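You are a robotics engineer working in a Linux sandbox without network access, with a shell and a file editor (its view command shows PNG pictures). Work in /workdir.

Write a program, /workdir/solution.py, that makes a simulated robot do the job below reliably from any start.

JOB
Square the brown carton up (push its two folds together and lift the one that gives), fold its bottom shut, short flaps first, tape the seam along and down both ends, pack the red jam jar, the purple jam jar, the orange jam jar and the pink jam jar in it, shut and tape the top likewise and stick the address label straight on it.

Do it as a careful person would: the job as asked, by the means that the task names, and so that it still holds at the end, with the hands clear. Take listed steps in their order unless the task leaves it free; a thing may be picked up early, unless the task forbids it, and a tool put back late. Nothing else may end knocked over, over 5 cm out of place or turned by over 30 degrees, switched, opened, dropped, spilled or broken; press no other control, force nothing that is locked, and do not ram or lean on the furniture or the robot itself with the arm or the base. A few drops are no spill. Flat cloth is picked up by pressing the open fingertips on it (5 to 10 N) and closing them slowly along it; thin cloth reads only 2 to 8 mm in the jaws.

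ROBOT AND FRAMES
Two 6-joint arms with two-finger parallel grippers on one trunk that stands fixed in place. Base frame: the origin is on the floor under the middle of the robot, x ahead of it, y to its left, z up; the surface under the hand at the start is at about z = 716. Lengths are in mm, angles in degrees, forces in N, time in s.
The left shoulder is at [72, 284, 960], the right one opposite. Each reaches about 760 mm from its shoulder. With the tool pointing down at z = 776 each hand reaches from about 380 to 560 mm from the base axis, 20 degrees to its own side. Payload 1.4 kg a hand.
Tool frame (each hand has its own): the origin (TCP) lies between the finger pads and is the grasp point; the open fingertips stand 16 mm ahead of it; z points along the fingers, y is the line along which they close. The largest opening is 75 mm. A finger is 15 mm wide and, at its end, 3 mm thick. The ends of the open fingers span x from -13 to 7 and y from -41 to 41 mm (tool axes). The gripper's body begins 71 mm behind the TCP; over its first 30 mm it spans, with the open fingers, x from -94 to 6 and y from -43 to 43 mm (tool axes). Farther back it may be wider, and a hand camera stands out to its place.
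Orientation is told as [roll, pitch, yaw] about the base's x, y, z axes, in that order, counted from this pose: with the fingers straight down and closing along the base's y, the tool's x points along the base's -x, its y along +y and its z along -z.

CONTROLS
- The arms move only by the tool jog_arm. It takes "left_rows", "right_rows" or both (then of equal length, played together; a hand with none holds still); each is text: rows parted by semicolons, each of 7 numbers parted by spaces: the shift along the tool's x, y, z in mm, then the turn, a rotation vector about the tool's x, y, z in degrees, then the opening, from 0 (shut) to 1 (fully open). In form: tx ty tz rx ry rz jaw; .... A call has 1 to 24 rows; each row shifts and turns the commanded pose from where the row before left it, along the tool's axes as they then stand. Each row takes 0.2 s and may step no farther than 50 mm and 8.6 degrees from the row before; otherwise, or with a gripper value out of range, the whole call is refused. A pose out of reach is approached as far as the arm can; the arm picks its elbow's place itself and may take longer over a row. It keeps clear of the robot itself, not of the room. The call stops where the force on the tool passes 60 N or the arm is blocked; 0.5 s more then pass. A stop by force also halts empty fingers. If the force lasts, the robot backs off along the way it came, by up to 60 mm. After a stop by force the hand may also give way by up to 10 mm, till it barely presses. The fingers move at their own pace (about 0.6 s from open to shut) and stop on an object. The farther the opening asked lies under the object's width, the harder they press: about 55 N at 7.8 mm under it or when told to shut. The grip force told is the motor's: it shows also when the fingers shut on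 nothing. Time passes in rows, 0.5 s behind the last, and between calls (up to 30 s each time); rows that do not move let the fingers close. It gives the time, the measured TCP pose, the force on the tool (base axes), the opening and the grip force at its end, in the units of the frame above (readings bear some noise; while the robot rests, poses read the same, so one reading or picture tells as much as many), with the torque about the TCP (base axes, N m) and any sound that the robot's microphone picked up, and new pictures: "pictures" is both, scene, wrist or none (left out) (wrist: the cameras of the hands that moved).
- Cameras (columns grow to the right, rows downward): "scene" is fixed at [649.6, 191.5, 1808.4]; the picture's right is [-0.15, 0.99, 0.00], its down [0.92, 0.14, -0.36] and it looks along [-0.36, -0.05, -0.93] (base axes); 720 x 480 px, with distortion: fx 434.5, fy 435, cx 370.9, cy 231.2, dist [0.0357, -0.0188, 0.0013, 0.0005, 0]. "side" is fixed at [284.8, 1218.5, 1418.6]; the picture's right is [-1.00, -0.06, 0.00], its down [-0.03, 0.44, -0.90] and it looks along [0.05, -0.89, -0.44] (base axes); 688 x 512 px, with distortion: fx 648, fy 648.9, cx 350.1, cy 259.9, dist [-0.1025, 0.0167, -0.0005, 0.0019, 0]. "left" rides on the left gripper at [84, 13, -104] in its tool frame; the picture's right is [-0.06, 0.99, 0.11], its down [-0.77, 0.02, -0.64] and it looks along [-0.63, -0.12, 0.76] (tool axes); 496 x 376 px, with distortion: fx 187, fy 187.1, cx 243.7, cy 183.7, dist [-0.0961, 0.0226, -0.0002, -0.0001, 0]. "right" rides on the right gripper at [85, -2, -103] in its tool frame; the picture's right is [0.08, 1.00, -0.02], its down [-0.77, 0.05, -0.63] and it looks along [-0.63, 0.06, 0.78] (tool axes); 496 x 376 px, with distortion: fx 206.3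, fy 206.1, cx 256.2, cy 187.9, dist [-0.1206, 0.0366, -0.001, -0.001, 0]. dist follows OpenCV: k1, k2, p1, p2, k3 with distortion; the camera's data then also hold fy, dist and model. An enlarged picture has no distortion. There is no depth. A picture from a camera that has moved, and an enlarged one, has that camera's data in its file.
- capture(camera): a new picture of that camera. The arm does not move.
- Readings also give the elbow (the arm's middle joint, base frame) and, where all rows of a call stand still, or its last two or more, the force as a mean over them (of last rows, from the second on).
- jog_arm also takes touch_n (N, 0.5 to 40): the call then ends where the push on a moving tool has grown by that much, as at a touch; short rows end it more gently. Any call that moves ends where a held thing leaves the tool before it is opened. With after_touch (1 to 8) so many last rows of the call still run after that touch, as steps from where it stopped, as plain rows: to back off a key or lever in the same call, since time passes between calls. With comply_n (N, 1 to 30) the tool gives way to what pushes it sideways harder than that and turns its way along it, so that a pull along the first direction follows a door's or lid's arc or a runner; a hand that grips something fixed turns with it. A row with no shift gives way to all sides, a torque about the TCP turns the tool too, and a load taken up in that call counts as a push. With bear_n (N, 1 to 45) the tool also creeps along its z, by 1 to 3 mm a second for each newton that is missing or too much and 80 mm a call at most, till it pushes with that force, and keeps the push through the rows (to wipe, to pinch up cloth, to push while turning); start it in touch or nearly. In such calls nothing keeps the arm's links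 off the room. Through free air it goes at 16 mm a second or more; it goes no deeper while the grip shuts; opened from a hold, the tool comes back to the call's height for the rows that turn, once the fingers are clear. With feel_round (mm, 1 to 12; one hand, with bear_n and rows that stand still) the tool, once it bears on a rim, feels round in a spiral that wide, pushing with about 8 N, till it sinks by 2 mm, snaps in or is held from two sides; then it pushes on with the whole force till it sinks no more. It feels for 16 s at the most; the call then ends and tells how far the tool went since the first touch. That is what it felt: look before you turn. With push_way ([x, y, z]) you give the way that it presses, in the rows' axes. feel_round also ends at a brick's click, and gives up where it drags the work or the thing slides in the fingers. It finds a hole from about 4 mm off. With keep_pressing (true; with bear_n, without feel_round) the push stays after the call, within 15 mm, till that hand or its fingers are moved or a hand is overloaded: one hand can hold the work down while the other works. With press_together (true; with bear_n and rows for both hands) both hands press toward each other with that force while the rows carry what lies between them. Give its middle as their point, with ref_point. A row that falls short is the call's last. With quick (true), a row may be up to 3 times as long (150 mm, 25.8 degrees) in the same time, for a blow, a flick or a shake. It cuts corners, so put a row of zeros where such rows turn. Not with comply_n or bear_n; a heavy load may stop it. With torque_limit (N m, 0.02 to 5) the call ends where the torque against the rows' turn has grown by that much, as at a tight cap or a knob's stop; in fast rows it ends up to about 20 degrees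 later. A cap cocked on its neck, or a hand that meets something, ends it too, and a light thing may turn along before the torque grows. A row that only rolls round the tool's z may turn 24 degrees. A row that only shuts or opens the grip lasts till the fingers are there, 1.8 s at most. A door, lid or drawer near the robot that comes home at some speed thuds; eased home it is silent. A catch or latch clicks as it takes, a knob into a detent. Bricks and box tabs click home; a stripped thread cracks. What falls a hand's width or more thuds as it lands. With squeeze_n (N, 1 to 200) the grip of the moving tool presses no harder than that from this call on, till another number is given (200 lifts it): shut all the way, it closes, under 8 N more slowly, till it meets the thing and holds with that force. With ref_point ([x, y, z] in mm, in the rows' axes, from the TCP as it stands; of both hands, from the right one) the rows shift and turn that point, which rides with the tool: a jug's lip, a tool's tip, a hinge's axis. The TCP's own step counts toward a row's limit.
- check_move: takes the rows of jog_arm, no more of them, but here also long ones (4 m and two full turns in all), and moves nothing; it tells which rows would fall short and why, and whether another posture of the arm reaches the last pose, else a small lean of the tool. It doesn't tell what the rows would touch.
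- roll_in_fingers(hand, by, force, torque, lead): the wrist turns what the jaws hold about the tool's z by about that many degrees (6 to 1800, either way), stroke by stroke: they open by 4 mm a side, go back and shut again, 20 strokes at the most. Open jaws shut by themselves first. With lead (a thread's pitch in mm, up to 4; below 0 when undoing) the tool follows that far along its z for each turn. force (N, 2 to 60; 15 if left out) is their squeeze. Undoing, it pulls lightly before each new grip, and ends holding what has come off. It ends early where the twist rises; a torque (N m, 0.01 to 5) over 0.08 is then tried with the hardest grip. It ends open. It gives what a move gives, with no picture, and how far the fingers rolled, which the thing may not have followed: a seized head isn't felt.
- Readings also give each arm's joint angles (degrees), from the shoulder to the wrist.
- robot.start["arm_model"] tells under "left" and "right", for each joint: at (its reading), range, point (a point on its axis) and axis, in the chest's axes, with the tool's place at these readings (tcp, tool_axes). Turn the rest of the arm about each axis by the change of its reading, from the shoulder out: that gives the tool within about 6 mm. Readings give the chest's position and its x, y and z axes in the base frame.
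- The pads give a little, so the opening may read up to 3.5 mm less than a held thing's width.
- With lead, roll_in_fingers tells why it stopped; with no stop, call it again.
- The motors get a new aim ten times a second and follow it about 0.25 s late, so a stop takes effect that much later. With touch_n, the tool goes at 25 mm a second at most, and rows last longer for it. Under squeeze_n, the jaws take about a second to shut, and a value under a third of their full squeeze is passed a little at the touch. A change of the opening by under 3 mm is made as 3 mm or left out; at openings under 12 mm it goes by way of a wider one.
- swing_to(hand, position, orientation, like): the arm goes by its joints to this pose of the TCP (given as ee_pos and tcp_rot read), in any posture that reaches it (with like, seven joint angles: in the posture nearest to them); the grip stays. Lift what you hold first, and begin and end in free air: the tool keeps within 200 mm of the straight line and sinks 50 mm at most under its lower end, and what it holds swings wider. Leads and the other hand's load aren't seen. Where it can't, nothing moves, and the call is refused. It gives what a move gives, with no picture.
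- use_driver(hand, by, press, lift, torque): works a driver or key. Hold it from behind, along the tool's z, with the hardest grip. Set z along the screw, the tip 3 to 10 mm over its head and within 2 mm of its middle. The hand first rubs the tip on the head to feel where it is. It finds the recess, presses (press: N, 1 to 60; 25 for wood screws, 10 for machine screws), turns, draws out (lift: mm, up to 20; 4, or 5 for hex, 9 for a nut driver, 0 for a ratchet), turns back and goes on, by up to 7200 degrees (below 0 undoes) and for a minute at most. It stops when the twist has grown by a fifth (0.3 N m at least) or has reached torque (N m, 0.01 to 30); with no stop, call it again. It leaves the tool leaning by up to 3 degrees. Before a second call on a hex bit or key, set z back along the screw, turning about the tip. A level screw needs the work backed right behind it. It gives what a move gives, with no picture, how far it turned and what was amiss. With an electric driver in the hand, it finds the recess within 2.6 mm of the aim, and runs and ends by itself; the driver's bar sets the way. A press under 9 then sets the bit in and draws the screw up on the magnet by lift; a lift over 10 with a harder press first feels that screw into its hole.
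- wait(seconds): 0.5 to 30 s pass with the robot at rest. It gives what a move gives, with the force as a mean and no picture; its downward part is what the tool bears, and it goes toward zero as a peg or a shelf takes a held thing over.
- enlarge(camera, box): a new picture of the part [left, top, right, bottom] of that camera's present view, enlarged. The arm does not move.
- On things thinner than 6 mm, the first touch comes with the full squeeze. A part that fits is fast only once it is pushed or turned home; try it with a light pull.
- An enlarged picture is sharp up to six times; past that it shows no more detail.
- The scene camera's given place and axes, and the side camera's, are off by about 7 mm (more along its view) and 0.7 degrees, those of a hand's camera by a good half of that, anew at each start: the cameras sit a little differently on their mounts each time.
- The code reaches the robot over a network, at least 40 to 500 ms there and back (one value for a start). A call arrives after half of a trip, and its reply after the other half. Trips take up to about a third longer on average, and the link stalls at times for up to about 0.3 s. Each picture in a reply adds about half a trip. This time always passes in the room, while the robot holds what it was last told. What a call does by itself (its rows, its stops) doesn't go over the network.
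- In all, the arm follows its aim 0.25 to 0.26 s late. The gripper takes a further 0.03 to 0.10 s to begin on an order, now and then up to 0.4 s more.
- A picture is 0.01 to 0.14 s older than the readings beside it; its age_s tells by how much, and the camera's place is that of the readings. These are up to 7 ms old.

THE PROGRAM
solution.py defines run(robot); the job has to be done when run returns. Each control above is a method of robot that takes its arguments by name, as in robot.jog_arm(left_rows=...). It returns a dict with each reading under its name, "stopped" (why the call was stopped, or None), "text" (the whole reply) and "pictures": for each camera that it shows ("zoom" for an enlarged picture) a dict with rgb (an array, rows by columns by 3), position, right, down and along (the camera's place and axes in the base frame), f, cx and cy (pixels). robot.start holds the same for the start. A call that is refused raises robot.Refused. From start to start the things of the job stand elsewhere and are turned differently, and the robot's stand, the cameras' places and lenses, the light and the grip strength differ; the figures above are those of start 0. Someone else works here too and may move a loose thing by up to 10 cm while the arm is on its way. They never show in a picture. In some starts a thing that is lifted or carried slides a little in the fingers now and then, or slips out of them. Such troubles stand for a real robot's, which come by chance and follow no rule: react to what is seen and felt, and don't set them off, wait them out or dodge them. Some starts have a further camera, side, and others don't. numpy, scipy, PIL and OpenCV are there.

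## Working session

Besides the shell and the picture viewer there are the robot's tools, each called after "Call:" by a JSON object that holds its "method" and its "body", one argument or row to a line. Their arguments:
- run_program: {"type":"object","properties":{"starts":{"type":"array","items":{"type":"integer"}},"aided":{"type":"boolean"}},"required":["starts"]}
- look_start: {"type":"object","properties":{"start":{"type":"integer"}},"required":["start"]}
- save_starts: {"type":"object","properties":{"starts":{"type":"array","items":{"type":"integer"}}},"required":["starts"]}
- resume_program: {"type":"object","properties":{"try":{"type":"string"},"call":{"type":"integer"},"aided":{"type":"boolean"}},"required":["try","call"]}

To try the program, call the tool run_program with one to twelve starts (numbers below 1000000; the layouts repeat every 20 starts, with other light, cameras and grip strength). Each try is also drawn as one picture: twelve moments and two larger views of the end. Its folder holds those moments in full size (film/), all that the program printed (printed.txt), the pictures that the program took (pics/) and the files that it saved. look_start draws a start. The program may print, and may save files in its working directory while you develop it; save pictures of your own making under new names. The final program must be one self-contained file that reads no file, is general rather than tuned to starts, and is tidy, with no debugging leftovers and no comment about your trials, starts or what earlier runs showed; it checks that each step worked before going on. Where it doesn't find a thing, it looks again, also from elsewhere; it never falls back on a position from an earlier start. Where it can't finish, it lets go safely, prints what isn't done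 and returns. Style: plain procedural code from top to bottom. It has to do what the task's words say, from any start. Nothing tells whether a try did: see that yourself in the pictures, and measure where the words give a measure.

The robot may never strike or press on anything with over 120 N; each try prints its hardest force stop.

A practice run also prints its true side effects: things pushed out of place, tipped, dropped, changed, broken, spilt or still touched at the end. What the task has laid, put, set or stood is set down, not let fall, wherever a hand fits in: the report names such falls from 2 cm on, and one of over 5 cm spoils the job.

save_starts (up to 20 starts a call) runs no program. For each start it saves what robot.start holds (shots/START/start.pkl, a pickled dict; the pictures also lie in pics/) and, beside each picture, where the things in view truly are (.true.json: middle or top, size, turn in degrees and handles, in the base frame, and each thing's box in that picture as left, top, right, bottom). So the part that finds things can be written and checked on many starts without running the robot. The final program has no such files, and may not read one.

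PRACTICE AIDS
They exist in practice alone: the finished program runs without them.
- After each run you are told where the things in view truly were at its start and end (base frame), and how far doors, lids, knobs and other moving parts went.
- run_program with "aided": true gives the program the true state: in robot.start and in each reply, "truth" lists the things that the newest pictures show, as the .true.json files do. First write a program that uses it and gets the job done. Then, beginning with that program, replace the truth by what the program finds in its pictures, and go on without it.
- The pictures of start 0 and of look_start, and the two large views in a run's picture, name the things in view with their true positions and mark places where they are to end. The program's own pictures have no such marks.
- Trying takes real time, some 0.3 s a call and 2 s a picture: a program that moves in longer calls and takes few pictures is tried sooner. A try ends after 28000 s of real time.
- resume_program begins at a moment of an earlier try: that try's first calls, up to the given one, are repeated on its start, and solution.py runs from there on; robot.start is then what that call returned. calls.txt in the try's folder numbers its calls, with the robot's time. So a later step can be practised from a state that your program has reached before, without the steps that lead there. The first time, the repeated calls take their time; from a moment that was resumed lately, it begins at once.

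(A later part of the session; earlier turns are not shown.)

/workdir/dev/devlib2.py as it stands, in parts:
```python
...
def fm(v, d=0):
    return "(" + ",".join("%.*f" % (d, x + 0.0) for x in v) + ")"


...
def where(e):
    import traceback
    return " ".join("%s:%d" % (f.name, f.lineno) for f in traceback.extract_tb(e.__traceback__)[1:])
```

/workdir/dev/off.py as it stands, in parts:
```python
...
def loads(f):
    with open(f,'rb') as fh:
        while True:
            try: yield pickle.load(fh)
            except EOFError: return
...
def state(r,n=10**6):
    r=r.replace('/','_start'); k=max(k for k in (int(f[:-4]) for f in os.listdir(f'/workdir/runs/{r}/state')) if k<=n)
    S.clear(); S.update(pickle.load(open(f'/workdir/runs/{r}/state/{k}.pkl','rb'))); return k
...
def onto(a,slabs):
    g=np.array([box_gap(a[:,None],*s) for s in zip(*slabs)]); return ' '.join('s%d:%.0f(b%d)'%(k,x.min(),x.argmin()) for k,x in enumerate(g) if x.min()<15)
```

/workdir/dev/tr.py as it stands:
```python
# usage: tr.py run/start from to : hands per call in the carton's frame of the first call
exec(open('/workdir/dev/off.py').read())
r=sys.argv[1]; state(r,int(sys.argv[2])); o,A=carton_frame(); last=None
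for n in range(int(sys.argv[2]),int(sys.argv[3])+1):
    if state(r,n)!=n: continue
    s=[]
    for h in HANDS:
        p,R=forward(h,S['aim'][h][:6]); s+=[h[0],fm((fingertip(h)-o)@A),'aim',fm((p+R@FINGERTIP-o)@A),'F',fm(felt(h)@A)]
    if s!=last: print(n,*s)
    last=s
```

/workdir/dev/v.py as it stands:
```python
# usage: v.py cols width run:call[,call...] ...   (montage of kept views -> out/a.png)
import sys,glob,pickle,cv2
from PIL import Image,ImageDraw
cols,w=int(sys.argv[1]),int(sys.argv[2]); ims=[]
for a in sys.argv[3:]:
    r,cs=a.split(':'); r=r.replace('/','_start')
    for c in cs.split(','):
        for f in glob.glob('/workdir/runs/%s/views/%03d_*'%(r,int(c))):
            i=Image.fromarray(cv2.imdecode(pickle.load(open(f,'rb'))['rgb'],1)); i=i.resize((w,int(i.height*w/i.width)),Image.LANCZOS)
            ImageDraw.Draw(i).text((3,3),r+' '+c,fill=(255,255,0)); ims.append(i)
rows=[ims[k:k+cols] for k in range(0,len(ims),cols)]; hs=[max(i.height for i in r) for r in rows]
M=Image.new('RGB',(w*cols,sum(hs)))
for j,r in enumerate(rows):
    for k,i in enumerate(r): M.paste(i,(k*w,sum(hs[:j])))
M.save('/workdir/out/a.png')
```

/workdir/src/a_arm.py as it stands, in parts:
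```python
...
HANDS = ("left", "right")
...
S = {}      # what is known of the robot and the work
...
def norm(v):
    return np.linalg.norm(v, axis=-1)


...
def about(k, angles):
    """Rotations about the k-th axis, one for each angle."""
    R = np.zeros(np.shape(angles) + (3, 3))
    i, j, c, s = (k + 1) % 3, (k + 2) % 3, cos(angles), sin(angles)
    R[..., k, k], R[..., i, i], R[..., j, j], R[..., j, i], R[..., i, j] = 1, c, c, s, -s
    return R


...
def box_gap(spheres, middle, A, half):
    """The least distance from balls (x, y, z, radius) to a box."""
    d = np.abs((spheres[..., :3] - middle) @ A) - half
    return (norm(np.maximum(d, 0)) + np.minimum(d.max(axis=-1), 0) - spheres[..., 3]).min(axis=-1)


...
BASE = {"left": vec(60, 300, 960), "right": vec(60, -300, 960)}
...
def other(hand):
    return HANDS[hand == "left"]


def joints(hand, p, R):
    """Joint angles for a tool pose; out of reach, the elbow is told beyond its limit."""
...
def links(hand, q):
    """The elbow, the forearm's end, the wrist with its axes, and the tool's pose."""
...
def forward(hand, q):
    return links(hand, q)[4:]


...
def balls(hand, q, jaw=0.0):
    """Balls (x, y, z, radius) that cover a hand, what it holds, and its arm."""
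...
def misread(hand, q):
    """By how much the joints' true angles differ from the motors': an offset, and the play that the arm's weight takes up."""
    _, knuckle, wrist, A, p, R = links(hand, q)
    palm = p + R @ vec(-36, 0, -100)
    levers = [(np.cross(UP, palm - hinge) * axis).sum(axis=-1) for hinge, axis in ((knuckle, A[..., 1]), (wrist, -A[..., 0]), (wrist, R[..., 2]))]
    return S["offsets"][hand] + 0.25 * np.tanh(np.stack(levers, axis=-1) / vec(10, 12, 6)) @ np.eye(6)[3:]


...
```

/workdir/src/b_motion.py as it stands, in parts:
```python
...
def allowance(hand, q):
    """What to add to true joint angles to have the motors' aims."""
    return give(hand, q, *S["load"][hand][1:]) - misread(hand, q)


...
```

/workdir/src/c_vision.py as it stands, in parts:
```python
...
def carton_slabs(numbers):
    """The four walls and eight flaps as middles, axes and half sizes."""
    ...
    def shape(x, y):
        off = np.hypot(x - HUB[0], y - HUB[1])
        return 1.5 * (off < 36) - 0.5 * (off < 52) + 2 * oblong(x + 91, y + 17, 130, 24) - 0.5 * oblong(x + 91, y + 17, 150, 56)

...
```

```bash
cd /workdir && cat > dev/p2.py <<'E'
exec(open('/workdir/dev/off.py').read())
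import re
D=[]
for s in (20,33):
    state('080/%d'%s,62); cal=dict(base=S['base'],offsets=S['offsets'])
    for h,q,d,J,t in pickle.load(open('/workdir/runs/081_start%d/probe.pkl'%s,'rb')):
        S['base']={x:(BASE[x],np.eye(3)) for x in HANDS}
        m=re.findall(r'(left|right) hand would fall short: row ([\d, ]+)\(row (\d+): ([^;]*); short by ([\d.]+) mm and ([\d.]+)',t)
        if any(int(x[2])<6 or 'other arm' not in x[3] for x in m): continue
        m=[x for x in m if x[0]==h]
        L=(int(m[0][2])-5)*4.5-2.25 if m else 19*4.5
        p,R=forward(h,q[h]); q=dict(q); q[h]=joints(h,p+d*L,R)
        D.append((s,cal,h,q,J,bool(m),float(m[0][4]) if m else 0))
group = [0] * 8 + [1] * 5 + [2] * 3 + [3] * 3 + [4] * 2 + [5] * 6 + [6] * 4
if __name__=='__main__':
  print(len(D),np.percentile([x[6] for x in D if x[5]],(0,10,50,90,100)))
  for kind in ('nom','base','true'):
    T={}
    for s,cal,h,q,J,hit,_ in D:
        S.update(cal)
        if kind=='nom': S['base']={x:(BASE[x],np.eye(3)) for x in HANDS}
        a,b=[balls(x,q[x]+(misread(x,q[x]) if kind=='true' else 0),J[x]) for x in (h,other(h))]
        g=norm(a[:,None,:3]-b[None,:,:3])-a[:,None,3]-b[None,:,3]; i,j=np.unravel_index(g.argmin(),g.shape)
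        T.setdefault(tuple(sorted((group[i],group[j]))),[]).append((g.min(),hit,s))
    print(kind)
    for k in sorted(T):
        v=np.array(T[k]); w=v[v[:,1]>0]
        if kind=='nom': print(k,len(v),len(w),fm(np.percentile(w[:,0],(0,25,50,75,100))) if len(w) else '')
    v=np.vstack(list(T.values())); v=v[v[:,1]>0]; print([(s,v[v[:,2]==s,0].mean().round(1),v[v[:,2]==s,0].std().round(1)) for s in (20,33)])
E
python3 dev/p2.py
```

```text
621 [3. 4. 5. 7. 8.]
nom
(0, 0) 38 0 
(0, 1) 39 5 (-29,-25,-5,-4,-1)
(0, 2) 32 32 (-10,-2,2,3,24)
(0, 3) 37 2 (-21,-19,-17,-15,-12)
(0, 4) 41 40 (-24,-4,-1,3,14)
(0, 5) 39 38 (-5,7,10,14,41)
(0, 6) 2 2 (3,4,5,6,7)
(1, 1) 38 6 (-32,-25,-21,-14,5)
(1, 2) 15 15 (-14,-5,-1,0,14)
(1, 3) 37 1 (-19,-19,-19,-19,-19)
(1, 4) 41 41 (-26,-7,-1,4,27)
(1, 5) 35 31 (-17,2,4,14,38)
(1, 6) 1 1 (17,17,17,17,17)
(2, 3) 5 5 (-20,-20,-16,-15,-11)
(2, 4) 30 30 (-19,-2,2,4,12)
(2, 5) 2 1 (9,9,9,9,9)
(3, 3) 36 4 (-27,-25,-21,-17,-14)
(3, 4) 34 28 (-26,-16,-12,-10,4)
(3, 5) 31 30 (-20,-9,-4,2,24)
(3, 6) 1 1 (-3,-3,-3,-3,-3)
(4, 4) 40 40 (-19,-5,-1,2,10)
(4, 5) 35 27 (-15,5,12,22,57)
(4, 6) 4 3 (5,7,8,9,9)
(5, 5) 8 6 (-7,2,4,8,30)
[(20, np.float64(0.8), np.float64(11.4)), (33, np.float64(0.6), np.float64(13.0))]
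base
[(20, np.float64(4.1), np.float64(11.8)), (33, np.float64(4.8), np.float64(14.5))]
true
[(20, np.float64(6.0), np.float64(11.6)), (33, np.float64(1.2), np.float64(14.0))]
```

```bash
cd /workdir && cat > dev/p3.py <<'E'
__name__='x'
exec(open('/workdir/dev/p2.py').read())
def frames(kind):
    out=[]
    for s,cal,h,q,J,hit,_ in D:
        S.update(cal)
        if kind=='nom': S['base']={x:(BASE[x],np.eye(3)) for x in HANDS}
        o=[]
        for x in (h,other(h)):
            qq=q[x]+(misread(x,q[x]) if kind=='true' else 0)
            e,k,w,A,p,R=links(x,qq); F=S['base'][x][1]@about(2,qq[0])@about(1,qq[1]+qq[2]-180)
            b=balls(x,qq,J[x]); o.append((np.array([k,w,p]),np.array([F,A,R]),b[[*range(13),16,17,18,*range(27,31)]]))
        out.append(o)
    return [[np.array([o[i][j] for o in out]) for j in range(3)] for i in range(2)]
hit=np.array([d[5] for d in D])
# link, x, z, r   (F: z from knuckle back to elbow; x "up")
P0=np.array([(0,0,0,38),(0,0,45,26),(0,0,85,26),(0,0,125,26),(0,0,165,32),(0,0,200,38),(0,-60,245,42),(1,62,0,36),(1,45,50,32),(1,80,0,25),(2,-44,-105,32),(2,-44,-140,31),(2,-44,-172,31)],float)
L=P0[:,0].astype(int)
def gaps(x,Fr):
    P=x[:-3].reshape(-1,3); loc=np.c_[P[:,0],0*P[:,0],P[:,1]]; B=[]
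    for o,A,fx in Fr:
        c=o[:,L]+np.einsum('nkij,kj->nki',A[:,L],loc); fx=fx.copy(); fx[:,:8,3]+=x[-3]; fx[:,8:13,3]+=x[-2]; fx[:,13:16,3]+=x[-1]
        B.append(np.concatenate([np.concatenate([c,np.broadcast_to(P[:,2:],c.shape[:2]+(1,))],2),fx],1))
    a,b=B; g=norm(a[:,:,None,:3]-b[:,None,:,:3])-a[:,:,None,3]-b[:,None,:,3]; n=len(P)
    g[:,n:n+16,n:n+16]=99
    return g
for kind in ('nom','base','true'):
    Fr=frames(kind); x0=np.r_[P0[:,1:].ravel(),0,0,0]
    def res(x):
        g=gaps(x,Fr).min(axis=(1,2)); return np.r_[np.where(hit,g,np.minimum(g,0)),(x-x0)/8]
    r=least_squares(res,x0,loss='soft_l1',f_scale=4); e=res(r.x)[:len(hit)]
    print(kind,'sd',e[hit].std().round(1),fm(np.percentile(e[hit],(0,2,10,50,90,98,100))),'nohit min',e[~hit].min().round())
    print('  ',*[fm(p) for p in r.x[:-3].reshape(-1,3)],fm(r.x[-3:]))
    g=gaps(r.x,Fr); print('  ',[(int(e[k]),)+tuple(map(int,np.unravel_index(g[k].argmin(),g[k].shape))) for k in np.argsort(-e)[:14]])
E
python3 dev/p3.py
```

```text
nom sd 6.0 (-25,-10,-6,0,7,17,30) nohit min -14.0
   (0,-1,48) (0,36,38) (11,68,30) (-1,130,40) (-2,163,33) (-19,224,77) (-50,249,62) (70,-3,31) (67,20,31) (76,0,23) (-54,-107,22) (-46,-153,29) (-44,-173,30) (2,-2,-13)
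   [(30, 28, 2), (22, 16, 12), (22, 24, 7), (19, 25, 30), (18, 7, 20), (17, 28, 0), (17, 5, 16), (17, 25, 12), (16, 8, 28), (16, 25, 12), (16, 7, 28), (15, 0, 20), (15, 21, 7), (15, 25, 7)]
base sd 8.4 (-26,-17,-11,0,10,18,34) nohit min -8.0
   (3,-2,49) (-3,39,38) (9,86,37) (1,125,27) (6,169,51) (0,200,37) (-27,246,80) (70,-1,34) (68,34,22) (80,0,25) (-64,-103,14) (-44,-150,29) (-44,-180,31) (4,-1,-10)
   [(34, 28, 2), (32, 24, 7), (22, 16, 12), (20, 7, 20), (20, 25, 30), (19, 25, 7), (18, 7, 28), (18, 25, 12), (17, 28, 0), (15, 4, 7), (15, 28, 0), (15, 12, 7), (14, 28, 0), (14, 14, 12)]
true sd 8.1 (-23,-16,-9,0,10,20,42) nohit min -8.0
   (1,-5,49) (-6,43,40) (12,83,32) (41,125,9) (-4,161,40) (-7,194,61) (-31,244,81) (68,4,34) (68,31,21) (76,-17,23) (-47,-114,17) (-46,-146,30) (-45,-176,32) (3,-2,-12)
   [(41, 28, 2), (30, 16, 12), (24, 25, 30), (22, 16, 29), (21, 12, 20), (21, 24, 7), (20, 28, 0), (20, 1, 13), (20, 20, 0), (19, 7, 28), (18, 25, 12), (18, 8, 7), (16, 28, 0), (16, 16, 7)]
```

```bash
cd /workdir && python3 - <<'E'
s=open('dev/p3.py').read()
s=s[:s.index('# link')]+'''
def fitit(P0,prior=10):
    P0=np.array(P0,float); L=P0[:,0].astype(int); Fr=frames('nom'); n=len(P0)
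    def gaps(x):
        P=x[:-3].reshape(-1,4); B=[]
        for o,A,fx in Fr:
            c=o[:,L]+np.einsum('nkij,kj->nki',A[:,L],P[:,:3]); fx=fx.copy(); fx[:,:8,3]+=x[-3]; fx[:,8:13,3]+=x[-2]; fx[:,13:16,3]+=x[-1]
            B.append(np.concatenate([np.concatenate([c,np.broadcast_to(P[:,3:],c.shape[:2]+(1,))],2),fx],1))
        a,b=B; g=norm(a[:,:,None,:3]-b[:,None,:,:3])-a[:,:,None,3]-b[:,None,:,3]
        g[:,n:n+16,n:n+16]=99
        return g
    x0=np.r_[P0[:,1:].ravel(),0,0,0]
    def res(x):
        g=gaps(x).min(axis=(1,2)); return np.r_[np.where(hit,g,np.minimum(g,0)),(x-x0)/prior]
    r=least_squares(res,x0,loss='soft_l1',f_scale=4,max_nfev=25); e=res(r.x)[:len(hit)]
    print('sd',e[hit].std().round(1),fm(np.percentile(e[hit],(0,2,10,50,90,98,100))),'nohit min',e[~hit].min().round())
    print('  ',*['%d'%l+fm(p) for l,p in zip(L,r.x[:-3].reshape(-1,4))],fm(r.x[-3:]))
    g=gaps(r.x); print('  ',n,[(int(e[k]),)+tuple(map(int,np.unravel_index(g[k].argmin(),g[k].shape))) for k in np.argsort(-e)[:14]])
if 1:
  fitit([(0,0,15,0,33),(0,0,-15,0,33),(0,0,15,45,26),(0,0,-15,45,26),(0,0,0,85,30),(0,0,0,125,30),(0,0,15,180,35),(0,0,-15,180,35),(0,-60,20,245,42),(0,-60,-20,245,42),(0,-30,0,140,20),(1,70,0,0,31),(1,68,0,25,30),(1,30,20,60,22),(1,30,-20,60,22),(2,-44,0,-115,28),(2,-44,0,-145,30),(2,-44,0,-172,30)])
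'''
open('dev/p3.py','w').write(s)
E
time python3 dev/p3.py
```

```text
sd 5.6 (-24,-9,-5,0,7,17,28) nohit min -8.0
   0(0,0,1,47) 0(1,-13,-10,37) 0(12,12,26,36) 0(-3,-10,41,28) 0(12,0,66,30) 0(-0,-0,127,39) 0(-5,42,197,43) 0(4,-37,191,34) 0(-51,26,232,43) 0(-45,-26,233,49) 0(-30,-3,140,23) 1(69,1,-4,31) 1(67,-2,19,31) 1(28,24,68,18) 1(26,-22,58,20) 2(-45,6,-116,22) 2(-47,1,-154,29) 2(-45,-0,-175,30) (1,-2,-13)
   18 [(28, 33, 2), (22, 21, 17), (20, 29, 11), (19, 30, 35), (17, 11, 25), (17, 11, 33), (16, 12, 33), (16, 30, 17), (16, 30, 11), (16, 30, 17), (15, 33, 1), (14, 17, 25), (13, 26, 11), (10, 12, 11)]
real	0m45.374s
user	0m41.774s
sys	0m5.351s
```

```bash
cd /workdir && dev/l 080 152 27 | grep -v "lag\|ARMS" | cut -c1-190; dev/l 080 178 29 | grep -v "ARMS" | cut -c1-170
```

```text
== 27
[155] see 3 (439,26,849) y10 sk96 (0,0,0,0)(-36,2,0,0) (0.14,0.84) sd0.9 ERR (0,1,1) y0 sk0 (_,_,-1,-1)(26,1,0,-2)
[159] see 3 (435,29,849) y13 sk93 (0,0,0,0)(-40,4,-1,1) (0.43,0.44) sd1.4 ERR (-4,4,1) y3 sk-3 (_,0,_,-1)(22,3,-1,-2)
[164] see 3 (440,27,849) y11 sk96 (0,0,0,0)(-36,2,0,0) (0.72,0.72) sd0.9 ERR (1,2,1) y1 sk1 (_,_,-1,-1)(26,2,0,-2)
[168] @ both (479,44,847) y4 sk92 (_,0,_,1)(-62,-1,0,5) L(543,-29,216) F(-1,1,0) g0 R(344,-68,216) F(0,-1,1) g0
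[170] @ trued (479,44,847) y4 sk92 (1,_,_,1)(-62,-1,0,5) L(510,23,217) F(0,0,0) g0 R(329,-62,215) F(0,-1,1) g0
[177] see 3 (480,46,849) y5 sk93 (0,0,0,0)(-36,1,0,2) (0.12,0.67) sd0.9 ERR (1,1,1) y1 sk1 (_,_,-1,-1)(26,2,0,-3)
[181] see 3 (480,52,849) y5 sk93 (0,0,0,0)(-40,1,-2,1) (0.42,0.41) sd2.0 ERR (1,7,2) y0 sk1 (_,0,_,-1)(22,2,-2,-4)
[185] see 3 (480,47,849) y5 sk92 (0,0,0,0)(-42,1,-1,2) (0.69,0.69) sd0.9 ERR (2,3,1) y0 sk1 (_,_,-1,-1)(20,2,-1,-3)
[189] @ both (518,62,847) y-2 sk85 (_,0,_,1)(-61,-1,0,4) L(583,-20,217) F(-1,1,0) g0 R(381,-38,217) F(0,0,0) g0
[191] @ trued (518,62,847) y-2 sk85 (1,_,_,1)(-61,-1,0,4) L(512,22,220) F(-1,0,0) g0 R(329,-61,216) F(0,-1,1) g0
[198] see 3 (516,63,849) y-2 sk84 (0,0,0,0)(-58,0,-1,2) (0.08,0.88) sd0.9 ERR (-2,2,2) y0 sk-1 (-1,_,-1,-1)(3,_,-1,-2)
[203] see 3 (516,63,849) y-2 sk85 (0,0,0,0)(-58,0,-1,3) (0.44,0.44) sd0.9 ERR (-2,1,2) y1 sk0 (_,0,_,-1)(3,1,-1,-2)
[207] see 3 (516,64,849) y-2 sk85 (0,0,0,0)(-59,0,0,3) (0.92) sd0.8 ERR (-2,2,2) y1 sk0 (-1,_,-1,-1)(2,_,0,-2)
[211] @ both (556,73,847) y-10 sk78 (_,0,_,1)(-65,-1,0,5) L(625,-13,221) F(-1,0,0) g0 R(420,-11,218) F(0,0,0) g0
[213] @ trued (556,73,847) y-10 sk79 (0,_,_,1)(-62,-1,0,4) L(516,21,226) F(-1,0,-1) g0 R(329,-63,218) F(0,0,0) g0
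[220] see 3 (554,90,849) y0 sk88 (0,0,0,0)(-59,0,-1,0) (0.08,0.76) sd0.8 ERR (-2,2,2) y0 sk-1 (0,_,-2,-1)(3,_,-1,-2)
[220]    ~lean l 10
[225] see 3 (554,89,849) y0 sk88 (0,0,0,0)(-59,0,-1,1) (0.38,0.37) sd1.1 ERR (-2,1,1) y1 sk-1 (_,0,_,-1)(3,2,-1,-1)
[229] see 3 (555,90,849) y1 sk88 (0,0,0,0)(-59,1,0,0) (0.86) sd0.9 ERR (-2,2,2) y1 sk0 (0,_,-2,-1)(2,_,0,-2)
[233] @ both (586,97,847) y-6 sk80 (_,0,_,1)(-64,-2,0,5) L(664,18,226) F(-1,-1,0) g0 R(456,10,217) F(0,0,0) g0
[233]    ~lean l 8
[235] @ trued (574,105,852) y2 sk88 (0,_,_,1)(-60,-1,0,3) L(519,21,229) F(-1,0,-1) g0 R(330,-62,219) F(0,0,-1) g0
[237] TROUBLE the carton does not stand square shut_and_tape:1980 set_right:1449
[240]    ~lean r 17
== 29
[183] @ short (361,82,834) y31 sk90 (1,_,_,0)(0,101,-32,101) L(388,26,162) F(0,0,-6) g75 R(315,-53,285) F(0,-1,1) g0
[185] see 2 (360,82,835) y31 sk89 (0,0,0,0)(1,95,-32,94) (0.64,0.64) sd1.0 ERR (0,0,1) y0 sk0 (-1,_,_,0)(0,-6,-1,-7)
[190] @ right (363,78,834) y30 sk90 (-1,_,_,0)(0,102,52,102) L(390,21,161) F(1,-2,-4) g75 R(412,-14,217) F(-1,2,-4) g0
[193] @ out (366,73,834) y30 sk90 (_,_,3,0)(0,90,90,90) L(343,110,242) F(0,-1,-1) g0 R(411,-11,177) F(1,0,-6) g0
[197] see 1 (363,77,835) y32 sk91 (0,0,0,0)(90,90,90,90) (0.75,0.75) sd1.7 ERR (2,-3,1) y2 sk2 (-5,_,2,_)(0,0,0,0)
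[204] @ held (361,80,834) y30 sk90 (_,0,-3,_)(90,90,89,90) L(357,79,248) F(0,1,1) g0 R(425,34,178) F(0,3,-14) g0
[207] gun (376.5,315.1,-52.8) 0.63 0.92
[211] @ taken gun (375,312,774) y-52 t1 in hand (1,3,2) g21.8 []
[214]    lag (-2,-3,2)
[215]    lag (-2,0,-2)
[216]    >> heard: rip
[216]    lag (-11,-2,0)
[217] @ press gun (-149,-8,149) y0 t90 carton (-11,4,-1) y-2 in hand (6,7,6) roller (-116,2,7) F (4,-1,-1) R (21,7,54) g21.8 ['rip']
[218]    >> heard: rip
[218]    lag (0,0,-1)
[219]    >> heard: rip
[220]    >> heard: rip, rip
[220]    lag (5,-1,-1)
[221] @ half gun (-39,-5,212) y2 t90 carton (-11,4,-2) y-2 in hand (3,4,6) roller (-30,1,62) F (1,-1,-7) R (21,7,53) g21.8 ['rip', 'rip', 'rip']
[224]    >> heard: rip, rip, rip, rip
[224]    lag (2,0,2)
[225]    >> heard: rip, rip
[225]    lag (-1,2,-1)
[226]    lag (22,-9,0)
[227]    lag (22,-3,-1)
[228] @ wall gun (219,-12,149) y-3 t89 carton (-2,1,0) y1 in hand (1,-3,6) roller (116,-1,40) F (-3,-1,0) R (13,-44,56) g21.8 []
[229]    lag (22,-9,2)
[230]    lag (21,-10,-7)
[231]    lag (8,-1,-3)
[232]    lag (4,0,-1)
[234]    >> heard: snap
[235] @ cut gun (173,-18,146) y-10 t88 carton (-36,-2,0) y6 in hand (3,-3,6) roller (84,7,10) F (-3,0,-1) R (13,-44,56) g21.8 ['snap']
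[244] @ laid gun (379,322,739) y-52 t0 g60.1 ['snap']
[247] gun (375.2,322.4,-51.8) 0.60 0.91
[251] @ taken gun (373,319,775) y-51 t1 in hand (1,3,1) g21.8 ['snap']
[254]    lag (-2,-2,1)
[255]    >> heard: rip
[255]    lag (0,43,-59)
[255] TROUBLE the hand is held back shut_and_tape:1983 tape_seam:1686 tape_near_half:1651 home_in:1111
[258]    >> heard: snap
```

```bash
cd /workdir && dev/l 080 62 27 | awk '{n=substr($1,2)+0} n<150' | cut -c1-190; python3 dev/tr.py 080/27 160 168; python3 dev/v.py 3 420 080/27:162,163,164,168
```

```text
== 27
[63] see 1 (424,-52,726) y-114 sk2 (0,0,6,0)(0,0,1,0) (0.89) sd0.8 ERR (-2,2,1) y0 sk0 (_,0,_,0)(0,0,1,0)
[66] see 1 (480,-28,726) y-87 sk2 (0,0,6,0)(0,0,2,0) (0.92) sd0.7 ERR (0,1,1) y0 sk0 (_,0,6,_)(0,0,2,0)
[68] see 1 (480,-28,726) y-87 sk2 (0,0,6,0)(0,0,2,0) (0.93) sd0.7 ERR (0,1,1) y0 sk0 (_,0,_,0)(0,0,2,0)
[71] see 1 (489,-27,726) y-92 sk2 (0,0,6,0)(0,0,3,0) (0.97) sd0.8 ERR (-1,1,1) y0 sk0 (_,0,_,0)(0,0,3,0)
[73] see 1 (489,-27,726) y-93 sk2 (0,0,5,1)(0,1,3,0) (0.92) sd0.8 ERR (0,1,1) y0 sk0 (0,0,5,_)(0,_,3,0)
[77] @ lifted (490,-28,725) y-92 sk2 (0,0,-77,_)(0,_,0,0) L(510,-101,12) F(0,-1,-21) g0 R(449,-185,101) F(6,0,2) g75
[80] see 1 (489,-27,726) y-92 sk2 (0,0,-34,1)(0,1,2,0) (0.96) sd0.9 ERR (0,1,1) y0 sk0 (0,_,4,1)(0,_,2,0)
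[84] see 1 (489,-27,726) y-92 sk2 (0,0,-39,1)(0,1,2,1) (0.96) sd0.8 ERR (-1,1,1) y0 sk0 (0,0,-1,1)(_,1,_,_)
[86] @ pinned (490,-29,725) y-92 sk2 (0,0,-38,0)(_,0,_,_) L(361,-98,-4) F(3,0,-23) g0 R(380,-286,1) F(0,3,-4) g0
[89] @ opened (490,-28,725) y-92 sk82 (0,4,-37,0)(_,0,0,_) L(361,-98,-4) F(3,0,-23) g0 R(385,-145,143) F(0,3,1) g0
[92] see 1 (491,-27,726) y-92 sk28 (0,0,-39,0)(0,1,2,1) (0.98) sd0.7 ERR (0,1,1) y0 sk0 (0,-1,-3,0)(_,1,2,_)
[94] see 1 (490,-27,726) y-92 sk29 (0,1,-39,0)(0,1,2,2) (0.96) sd0.8 ERR (-1,1,1) y0 sk0 (0,0,-3,0)(_,1,2,_)
[98] @ over (492,-30,726) y-92 sk135 (0,1,-37,_)(0,0,0,_) L(365,-49,-4) F(3,0,-24) g0 R(472,-35,100) F(2,7,-9) g0
[102] see 1 (492,-27,726) y-92 sk92 (0,1,-37,0)(0,1,3,2) (0.86) sd0.8 ERR (-1,1,1) y0 sk0 (0,0,-1,0)(_,1,3,_)
[102] ===== 2 stand the carton up 383
[102] spot (420,-20,24) 30
[102] pinch left 52 20 20
[105] see 1 (492,-27,726) y-92 sk92 (0,1,-37,0)(0,1,2,2) (0.86) sd0.8 ERR (-1,1,1) y0 sk0 (0,0,-1,0)(_,_,2,2)
[108] @ pinched (521,2,726) y-75 t-1 r0 sk94 (0,1,-37,3)(_,_,0,2) L(402,79,83) F(0,1,-2) g3 R(113,-630,311) F(0,0,1) g0
[111] @ stood (381,51,847) y-161 t-87 r0 sk86 (-37,17,0,1)(0,1,_,_) L(320,-45,224) F(-1,0,0) g3 R(113,-630,311) F(0,0,1) g0
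[113] ===== 3 lay the tape gun ready 423
[117] see 3 (387,56,849) y14 sk91 (0,0,0,0)(-35,2,0,0) (0.79,0.79) sd0.7 ERR (-2,0,2) y0 sk-1 (0,_,-1,-1)(2,1,0,-4)
[121] see 3 (387,56,849) y15 sk91 (0,0,0,0)(-37,3,-1,0) (0.58,0.59) sd1.4 ERR (-2,0,2) y1 sk-1 (_,0,_,-1)(0,2,-1,-5)
[124] @ both (389,56,847) y15 sk91 (_,0,_,1)(-37,1,0,0) L(505,10,218) F(0,0,0) g3 R(307,-46,216) F(0,-1,1) g3
[126] @ trued (387,49,848) y24 sk90 (_,0,_,1)(-37,1,0,1) L(510,23,218) F(0,0,0) g3 R(325,-64,216) F(0,0,0) g3
[133] see 3 (384,48,849) y24 sk89 (0,0,0,0)(-34,2,0,0) (0.75,0.75) sd0.8 ERR (-3,0,2) y1 sk-1 (0,_,-1,-1)(2,1,0,-2)
[133] park (344,260,-76) 30
[139] gun (461.4,194.6,-2.3) 0.81 0.82
[144] @ taken gun (456,196,776) y-3 t1 in hand (-1,0,-9) g21.9 []
160 l (-152,200,164) aim (-151,200,166) F (-0,0,2) r (-106,-37,154) aim (-106,-38,155) F (-0,-0,1)
161 l (-152,200,164) aim (-151,200,166) F (0,0,2) r (-174,-69,163) aim (-175,-71,166) F (-0,-0,2)
165 l (-25,102,125) aim (-23,101,128) F (-1,1,1) r (-137,-35,127) aim (-136,-36,128) F (-0,0,0)
166 l (101,3,95) aim (103,3,92) F (-1,0,-0) r (-103,3,98) aim (-101,-2,92) F (-0,-0,-1)
167 l (100,2,91) aim (103,3,92) F (-1,1,0) r (-102,1,92) aim (-101,-2,92) F (-0,-1,1)
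```

View /workdir/out/a.png

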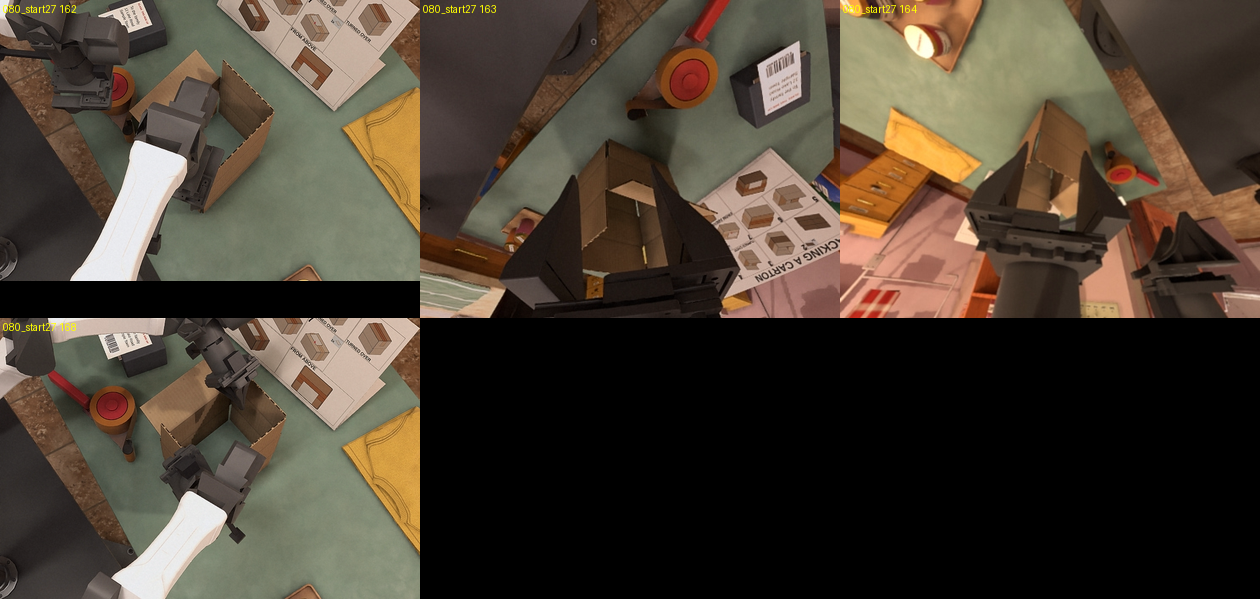

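```bash
cd /workdir && dev/l 080 140 27 | awk '{n=substr($1,2)+0} n<156' | cut -c1-190; dev/l 080 170 30 | grep -v "lag\|ARMS\|LID\|heard\|see " | cut -c1-175
```

```text
== 27
[144] @ taken gun (456,196,776) y-3 t1 in hand (-1,0,-9) g21.9 []
[151] @ laid gun (341,257,752) y-76 t0 g59.7 []
[151] ===== 4 shut and tape the bottom 542
[155] see 3 (439,26,849) y10 sk96 (0,0,0,0)(-36,2,0,0) (0.14,0.84) sd0.9 ERR (0,1,1) y0 sk0 (_,_,-1,-1)(26,1,0,-2)
== 30
[180] @ near (357,206,845) y31 sk90 (_,_,0,0)(0,0,-36,103) L(478,206,225) F(0,0,-6) g2 R(366,106,162) F(-1,-1,-4) g0
[182] @ bent (356,205,845) y31 sk90 (_,_,1,0)(0,42,-36,105) L(444,182,211) F(2,0,-6) g2 R(363,104,159) F(0,0,-4) g0
[184] @ opened (354,205,846) y31 sk90 (_,_,1,0)(0,36,-36,109) L(415,166,217) F(-3,-2,-2) g75 R(362,102,156) F(1,1,-3) g0
[187] @ far (357,202,845) y29 sk88 (_,_,1,0)(0,95,-36,108) L(401,152,168) F(-1,0,-5) g75 R(363,104,157) F(-1,-1,-3) g0
[188] off (10,11,44)
[192] @ far (355,205,845) y31 sk90 (_,_,1,0)(0,95,-36,107) L(384,149,169) F(-1,0,-4) g75 R(364,104,158) F(0,0,-3) g0
[193] off (-5,13,44)
[198] @ short (355,205,845) y31 sk90 (1,_,_,0)(0,98,-36,99) L(384,149,165) F(0,0,-5) g75 R(310,73,285) F(0,0,1) g0
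[205] @ right (358,201,845) y31 sk90 (-2,_,_,0)(0,97,52,99) L(387,144,166) F(1,-2,-4) g75 R(406,109,220) F(-1,3,-5) g0
[208] @ out (361,196,845) y31 sk90 (_,_,6,0)(0,90,90,90) L(337,233,241) F(0,0,0) g0 R(405,114,178) F(1,0,-6) g0
[219] @ held (355,205,844) y31 sk90 (_,1,-2,_)(90,90,89,90) L(353,207,248) F(0,1,1) g0 R(420,159,178) F(0,4,-14) g0
[222] gun (317.9,431.1,-53.9) 0.69 0.95
[226] @ taken gun (315,426,786) y-54 t1 in hand (0,1,3) g21.8 []
[232] @ press gun (-150,-5,153) y3 t90 carton (-8,2,0) y0 in hand (5,6,6) roller (-115,-4,10) F (4,0,1) R (24,7,53) g21.8 ['rip']
[235] @ half gun (-41,-5,212) y0 t90 carton (-8,2,-1) y0 in hand (3,4,4) roller (-31,-2,62) F (1,1,-6) R (24,7,52) g21.8 ['rip', 'rip']
[241] @ wall gun (211,-4,151) y-1 t90 carton (0,-1,0) y0 in hand (0,-2,5) roller (115,0,37) F (-4,-2,0) R (3,-44,55) g21.8 ['rip']
[244] @ cut gun (169,-8,143) y0 t90 carton (-1,-1,0) y1 in hand (1,-3,5) roller (114,-3,6) F (-5,0,0) R (3,-44,55) g21.8 ['snap']
[245]    ~lean l 11
[252] @ laid gun (310,433,750) y-52 t0 g59.9 ['snap']
[257] ===== 5 turn the carton over 945
[261]    ~lean l 17
[263] @ clamped (356,198,845) y32 sk90 (2,_,3,0)(90,90,90,90) L(332,186,65) F(3,-4,0) g0 R(417,53,64) F(-2,5,-1) g0
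[266] @ lifted (402,52,837) y35 t-87 r0 sk90 (3,0,2,1)(90,90,90,_) L(317,179,190) F(1,-2,2) g0 R(405,49,189) F(-2,5,0) g0
[269] @ swung (394,47,834) y35 t-87 r0 sk90 (3,0,2,1)(90,90,90,_) L(317,179,190) F(1,-2,2) g0 R(405,49,189) F(-2,5,0) g0
[272] @ down (439,63,771) y40 t-90 r0 sk90 (6,0,3,1)(90,90,90,_) L(370,209,109) F(3,-3,-1) g0 R(466,86,124) F(-2,8,-3) g0
[272]    ~lean r 9
[273] ===== 6 set the carton straight 994
[284] @ both (339,181,771) y40 sk90 (_,90,_,90)(2,0,2,1) L(466,190,144) F(-1,0,0) g3 R(314,54,147) F(0,2,-2) g3
[286] @ trued (359,204,772) y32 t91 r0 sk90 (_,90,_,90)(2,1,2,1) L(485,194,144) F(-1,0,1) g3 R(315,81,147) F(0,2,-2) g3
[292] ===== 7 pack the red jam jar 1031
[294] tray (0.87,412.00,-188.00,42.00,180.00)
[302] jams (338,-183)(73,48,-60)81 (421,-138)(90,-35,-43)73 (460,-202)(44,-28,-107)81 (408,-265)(110,-18,-97)78 (4.80,5.16)
[302] grasp (12,0,0) 22
[308] @ gripped in hand #0 (-1,3,37) g50.3 F (0,0,-3)
[311]    ~lean r 24
[314]    ~lean r 24
[315]    ~lean r 22
[316]    ~lean r 14
[318] @ in in hand #0 (-3,-1,36) (38,32,-5)t13 z5 g50.3 F (1,3,-4)
[318]    ~lean r 14
[320]    ~lean r 21
[322] @ out (44,34,-9)t0 z8 g64.3 F (1,2,-1)
[322] ===== 8 pack the purple jam jar 1117
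[325] tray (0.89,412.00,-188.00,42.00,180.00)
[333] jams (338,-183)(72,50,-57)81 (421,-138)(89,-33,-42)73 (460,-202)(39,-21,-101)81 (2.58,3.16)
[333] grasp (-24,0,0) 22
[339] @ gripped in hand #1 (0,1,38) g49.4 F (0,0,-2)
[342]    ~lean r 25
[345]    ~lean r 25
[346]    ~lean r 26
[347]    ~lean r 23
[348]    ~lean r 15
[350] @ in (44,34,-9)t0 z8 in hand #1 (-3,0,37) (39,-37,-5)t14 z6 g49.4 F (2,1,-4)
[350]    ~lean r 14
[352]    ~lean r 23
[354] @ out (44,34,-9)t0 z8 (45,-35,-10)t0 z8 g63.4 F (1,1,0)
[354] ===== 9 pack the orange jam jar 1207
[357] tray (0.93,412.00,-188.00,42.00,180.00)
[366] jams (338,-183)(73,50,-55)59 (421,-138)(90,-33,-19)69 (1.16,2.01)
[366] grasp (0,0,0) 22
[372] @ gripped in hand #2 (-1,2,35) g50.4 F (0,0,-2)
[375]    ~lean r 11
[378]    ~lean r 11
[379]    ~lean r 8
[382] @ in (44,34,-10)t0 z8 (45,-35,-9)t0 z8 in hand #2 (-1,0,36) (-45,37,-9)t0 z8 g50.4 F (1,1,-3)
[384]    ~lean r 8
[386] @ out (44,34,-10)t0 z8 (45,-35,-9)t0 z8 (-44,37,-10)t0 z8 g64.4 F (0,0,1)
[386] ===== 10 pack the pink jam jar 1292
[389] tray (0.94,412.00,-188.00,42.00,180.00)
[390] grasp (0,0,0) 22
[396] @ gripped in hand #3 (-2,2,35) g50.0 F (0,0,-1)
[399]    ~lean r 12
[402]    ~lean r 12
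[403]    ~lean r 9
[406] @ in (44,34,-9)t0 z8 (45,-35,-10)t0 z8 (-44,37,-9)t0 z8 in hand #3 (-5,1,34) (-48,-32,-9)t1 z7 g50.0 F (1,0,-2)
[408]    ~lean r 9
[410] @ out (44,34,-10)t0 z8 (45,-35,-9)t0 z8 (-44,37,-10)t0 z7 (-48,-32,-9)t0 z8 g64.0 F (1,1,0)
[410] ===== 11 shut and tape the top 1357
[424] @ near (359,204,771) y32 sk90 (_,_,90,90)(1,1,1,96) L(480,204,154) F(0,0,-7) g2 R(362,105,97) F(1,1,-7) g0
[426] @ bent (359,204,771) y32 sk90 (_,_,90,90)(1,42,1,99) L(445,180,140) F(3,1,-7) g2 R(359,103,92) F(1,0,-6) g0
[428] @ opened (357,204,771) y32 sk90 (90,_,90,90)(1,39,1,102) L(416,165,143) F(-4,-2,0) g75 R(359,103,90) F(1,1,-5) g0
[431] @ far (357,205,770) y32 sk90 (90,_,_,90)(1,92,1,104) L(397,153,96) F(-1,0,-4) g75 R(358,102,88) F(0,0,-5) g0
[432] off (5,13,45)
[437] @ short (357,205,770) y32 sk90 (90,90,90,_)(1,97,1,99) L(397,153,92) F(0,-1,-5) g75 R(313,73,213) F(1,1,0) g0
[443] @ right (357,205,770) y32 sk90 (90,90,90,_)(1,99,43,101) L(398,152,90) F(1,-3,-4) g75 R(419,105,146) F(-2,5,-5) g0
[446] @ out (357,205,770) y32 sk90 (_,_,90,90)(1,90,86,90) L(339,231,166) F(-1,1,1) g0 R(413,117,108) F(0,-1,-7) g0
[457] @ held (357,205,770) y32 sk90 (90,90,90,_)(88,90,87,90) L(355,206,173) F(-1,3,3) g0 R(421,164,106) F(-1,3,-14) g0
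[460] gun (310.5,435.1,-52.7) 0.66 0.96
[464] @ taken gun (308,430,787) y-52 t1 in hand (-2,1,4) g21.8 ['snap']
[471] @ press gun (-149,-4,156) y2 t90 carton (-7,1,-1) y0 in hand (2,5,7) roller (-115,-5,10) F (4,7,6) R (25,10,55) g21.8 ['snap', 'rip']
[475] @ half gun (-38,-4,214) y0 t90 carton (-7,1,-1) y0 in hand (0,4,5) roller (-26,-2,62) F (1,3,-4) R (25,9,55) g21.8 ['rip', 'rip', 'rip']
[481] @ wall gun (212,-7,152) y0 t90 carton (3,1,0) y0 in hand (-4,-2,6) roller (115,-1,35) F (-4,-1,1) R (4,-42,56) g21.8 ['rip']
[484] @ cut gun (168,-10,146) y1 t90 carton (3,1,0) y0 in hand (-3,-3,6) roller (116,-6,4) F (-5,3,0) R (4,-42,56) g21.8 ['rip', 'snap']
[493] @ laid gun (310,433,750) y-53 t0 g59.9 ['rip', 'snap']
[498] ===== 12 put the tape gun back 1860
[501] gun (310.1,434.4,-53.2) 0.47 0.95
[505] @ taken gun (308,427,774) y-54 t5 in hand (3,0,-7) g22.3 ['rip', 'snap']
[509]    >> left hand out of reach, approached as far as the arm can: row 1 (row 1: the arm can't take that pose from this posture; short by 0.0 mm and 3.0 degrees)
[509] TROUBLE row 1 (row 1: the arm can't take that pose from this posture; short by 0.0 mm and 3.0 degrees) return_gun:1992 lay_gun:1629 grip:331 play:247
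[512]    ~lean r 29
```

```bash
cd /workdir && cat dev/trg.py; python3 dev/trg.py 080/29 221 236; python3 dev/tr.py 080/29 221 236 | sed 's/ l (.*) r / r /'; python3 dev/v.py 3 420 080/29:221,228,235; cat > /tmp/a.py <<'E'
exec(open('/workdir/dev/off.py').read())
for n,c,H,t in loads('/workdir/runs/080_start27/moves.pkl'):
    if 133<n<153:
        state('080/27',n); x=S['carton'].copy()
        for h in HANDS:
            tr=H[h][3]
            if tr is not None:
                g=[(min(box_gap(balls(h,q-allowance(h,q),S['aim'][h][6]),*s) for s in zip(*carton_slabs(x))),i) for i,q in enumerate(tr.astype(float))]; m,i=min(g); q=tr[i].astype(float)
                print(n,h,round(m),i,len(tr),onto(balls(h,q-allowance(h,q),S['aim'][h][6]),carton_slabs(x)))
E
python3 /tmp/a.py
```

```text
# usage: trg.py run/start from to : roller per call in the carton's frame of the first call
exec(open('/workdir/dev/off.py').read())
r=sys.argv[1]; state(r,int(sys.argv[2])); o,A=carton_frame(); last=None
for n in range(int(sys.argv[2]),int(sys.argv[3])+1):
    if state(r,n)!=n: continue
    at=S["in hand"][0]+S["in hand"][1]@(ROLLER + vec(0, -2.5, 4))
    p,R=forward('left',S['aim']['left'][:6]); G=A.T@pose('left')[1]@S["in hand"][1]
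    s=['roller',fm((fingertip('left',at)-o)@A),'aim',fm((p+R@at-o)@A),'F',fm(felt('left',at)@A),'nose',fm(G[:,0],2),'axis',fm(G[:,2],2),'q',fm(posture('left')),'d',fm(S['aim']['left'][:6]-posture('left'),1),'R',fm((fingertip('right')-o)@A)]
    if s!=last: print(n,*s)
    last=s
221 roller (-19,1,63) aim (-25,39,17) F (1,-1,-7) nose (-0.24,0.00,-0.97) axis (0.01,1.00,0.00) q (-30,-7,126,-19,120,-10) d (0.5,2.1,1.7,6.0,-1.4,1.5) R (32,7,54)
222 roller (-19,1,63) aim (-25,39,17) F (1,-1,-7) nose (-0.24,0.00,-0.97) axis (0.01,1.00,-0.00) q (-30,-8,126,-19,120,-10) d (0.5,2.2,1.7,6.0,-1.5,1.4) R (22,-10,69)
223 roller (-18,1,63) aim (-25,39,17) F (1,-1,-7) nose (-0.24,0.00,-0.97) axis (0.01,1.00,-0.00) q (-30,-8,126,-19,120,-10) d (0.5,2.2,1.7,6.0,-1.4,1.3) R (1,-43,55)
224 roller (64,0,61) aim (77,8,32) F (0,-0,-6) nose (-0.64,0.01,-0.77) axis (0.01,1.00,0.00) q (-7,21,102,-22,146,-31) d (0.5,1.7,1.1,1.4,-2.1,4.1) R (2,-44,54)
225 roller (136,-2,40) aim (135,-0,39) F (-1,-0,-0) nose (-0.86,-0.00,-0.52) axis (0.00,1.00,-0.01) q (2,51,73,-24,157,-51) d (0.2,0.3,-0.0,0.7,-0.0,-0.2) R (2,-44,54)
226 roller (104,5,38) aim (81,14,48) F (-3,-0,0) nose (-0.88,0.06,-0.47) axis (0.05,1.00,0.02) q (0,50,77,-22,158,-50) d (-0.8,-0.2,0.7,2.2,2.1,-2.1) R (2,-44,55)
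227 roller (104,-1,39) aim (81,7,48) F (-3,-1,-0) nose (-0.88,0.06,-0.47) axis (0.05,1.00,0.02) q (-0,50,76,-22,157,-50) d (-0.9,0.3,0.1,2.6,1.9,-2.1) R (2,-44,55)
229 roller (82,5,7) aim (58,15,18) F (-3,-0,-0) nose (-0.88,0.06,-0.47) axis (0.05,1.00,0.02) q (-1,49,86,-31,156,-51) d (-0.9,-0.5,0.8,2.5,2.2,-1.9) R (2,-44,55)
230 roller (83,6,16) aim (75,7,20) F (-2,-1,-0) nose (-0.90,0.09,-0.43) axis (0.09,1.00,0.03) q (-1,52,80,-26,158,-51) d (-0.4,0.5,-0.6,1.3,0.5,-1.0) R (2,-44,55)
231 roller (96,-3,12) aim (92,-2,14) F (-1,-0,-0) nose (-0.90,0.10,-0.42) axis (0.09,1.00,0.03) q (-1,56,73,-23,159,-52) d (-0.1,0.5,-0.6,1.1,0.4,-0.5) R (2,-44,55)
232 roller (100,-4,10) aim (98,-2,11) F (-1,-0,-0) nose (-0.90,0.10,-0.41) axis (0.10,0.99,0.03) q (-1,58,70,-22,159,-52) d (0.1,0.6,-0.7,1.1,0.2,-0.4) R (2,-44,55)
233 roller (71,8,7) aim (40,19,16) F (-3,0,-0) nose (-0.72,0.06,-0.69) axis (0.05,1.00,0.04) q (-5,33,99,-26,151,-33) d (-0.8,-0.5,0.6,3.3,2.1,-2.5) R (2,-44,55)
234 roller (72,7,9) aim (35,21,12) F (-3,0,-1) nose (-0.65,0.05,-0.76) axis (0.04,1.00,0.04) q (-7,28,103,-25,148,-28) d (-1.1,-0.3,1.1,3.1,2.6,-2.4) R (2,-44,55)
236 roller (130,-3,94) aim (129,-0,99) F (0,1,0) nose (-0.70,-0.00,-0.71) axis (0.00,1.00,-0.00) q (-1,35,77,-9,152,-34) d (0.2,-0.6,-0.2,1.1,0.2,-0.1) R (2,-44,54)
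221 r (32,7,54) aim (-0,-9,-33) F (1,3,-14)
222 r (22,-10,69) aim (21,-8,72) F (0,0,0)
223 r (1,-43,55) aim (-21,-59,-14) F (1,1,-13)
224 r (2,-44,54) aim (-21,-59,-14) F (1,1,-13)
225 r (2,-44,54) aim (-21,-59,-14) F (1,1,-13)
226 r (2,-44,55) aim (-21,-59,-14) F (1,1,-13)
227 r (2,-44,55) aim (-21,-59,-14) F (1,1,-13)
229 r (2,-44,55) aim (-21,-59,-14) F (1,1,-13)
230 r (2,-44,55) aim (-21,-59,-14) F (1,1,-13)
231 r (2,-44,55) aim (-21,-59,-14) F (1,1,-13)
232 r (2,-44,55) aim (-21,-59,-14) F (1,1,-13)
233 r (2,-44,55) aim (-21,-59,-14) F (1,1,-13)
234 r (2,-44,55) aim (-21,-59,-14) F (1,1,-13)
236 r (2,-44,54) aim (-21,-59,-14) F (1,1,-13)
134 left 22 8 9 
136 left 22 0 17 
136 right 78 2 17 
138 left 112 14 15 
140 left 5 14 27 s8:5(b12)
141 left 5 14 27 s8:5(b12)
142 left 18 0 2 
143 left 18 0 5 
145 left 19 0 42 
146 left 19 0 42 
147 left 106 2 7 
148 left 109 0 2 
149 left 111 0 2 
150 left 107 3 8 
152 left 33 8 17 
152 right 78 14 17 
```

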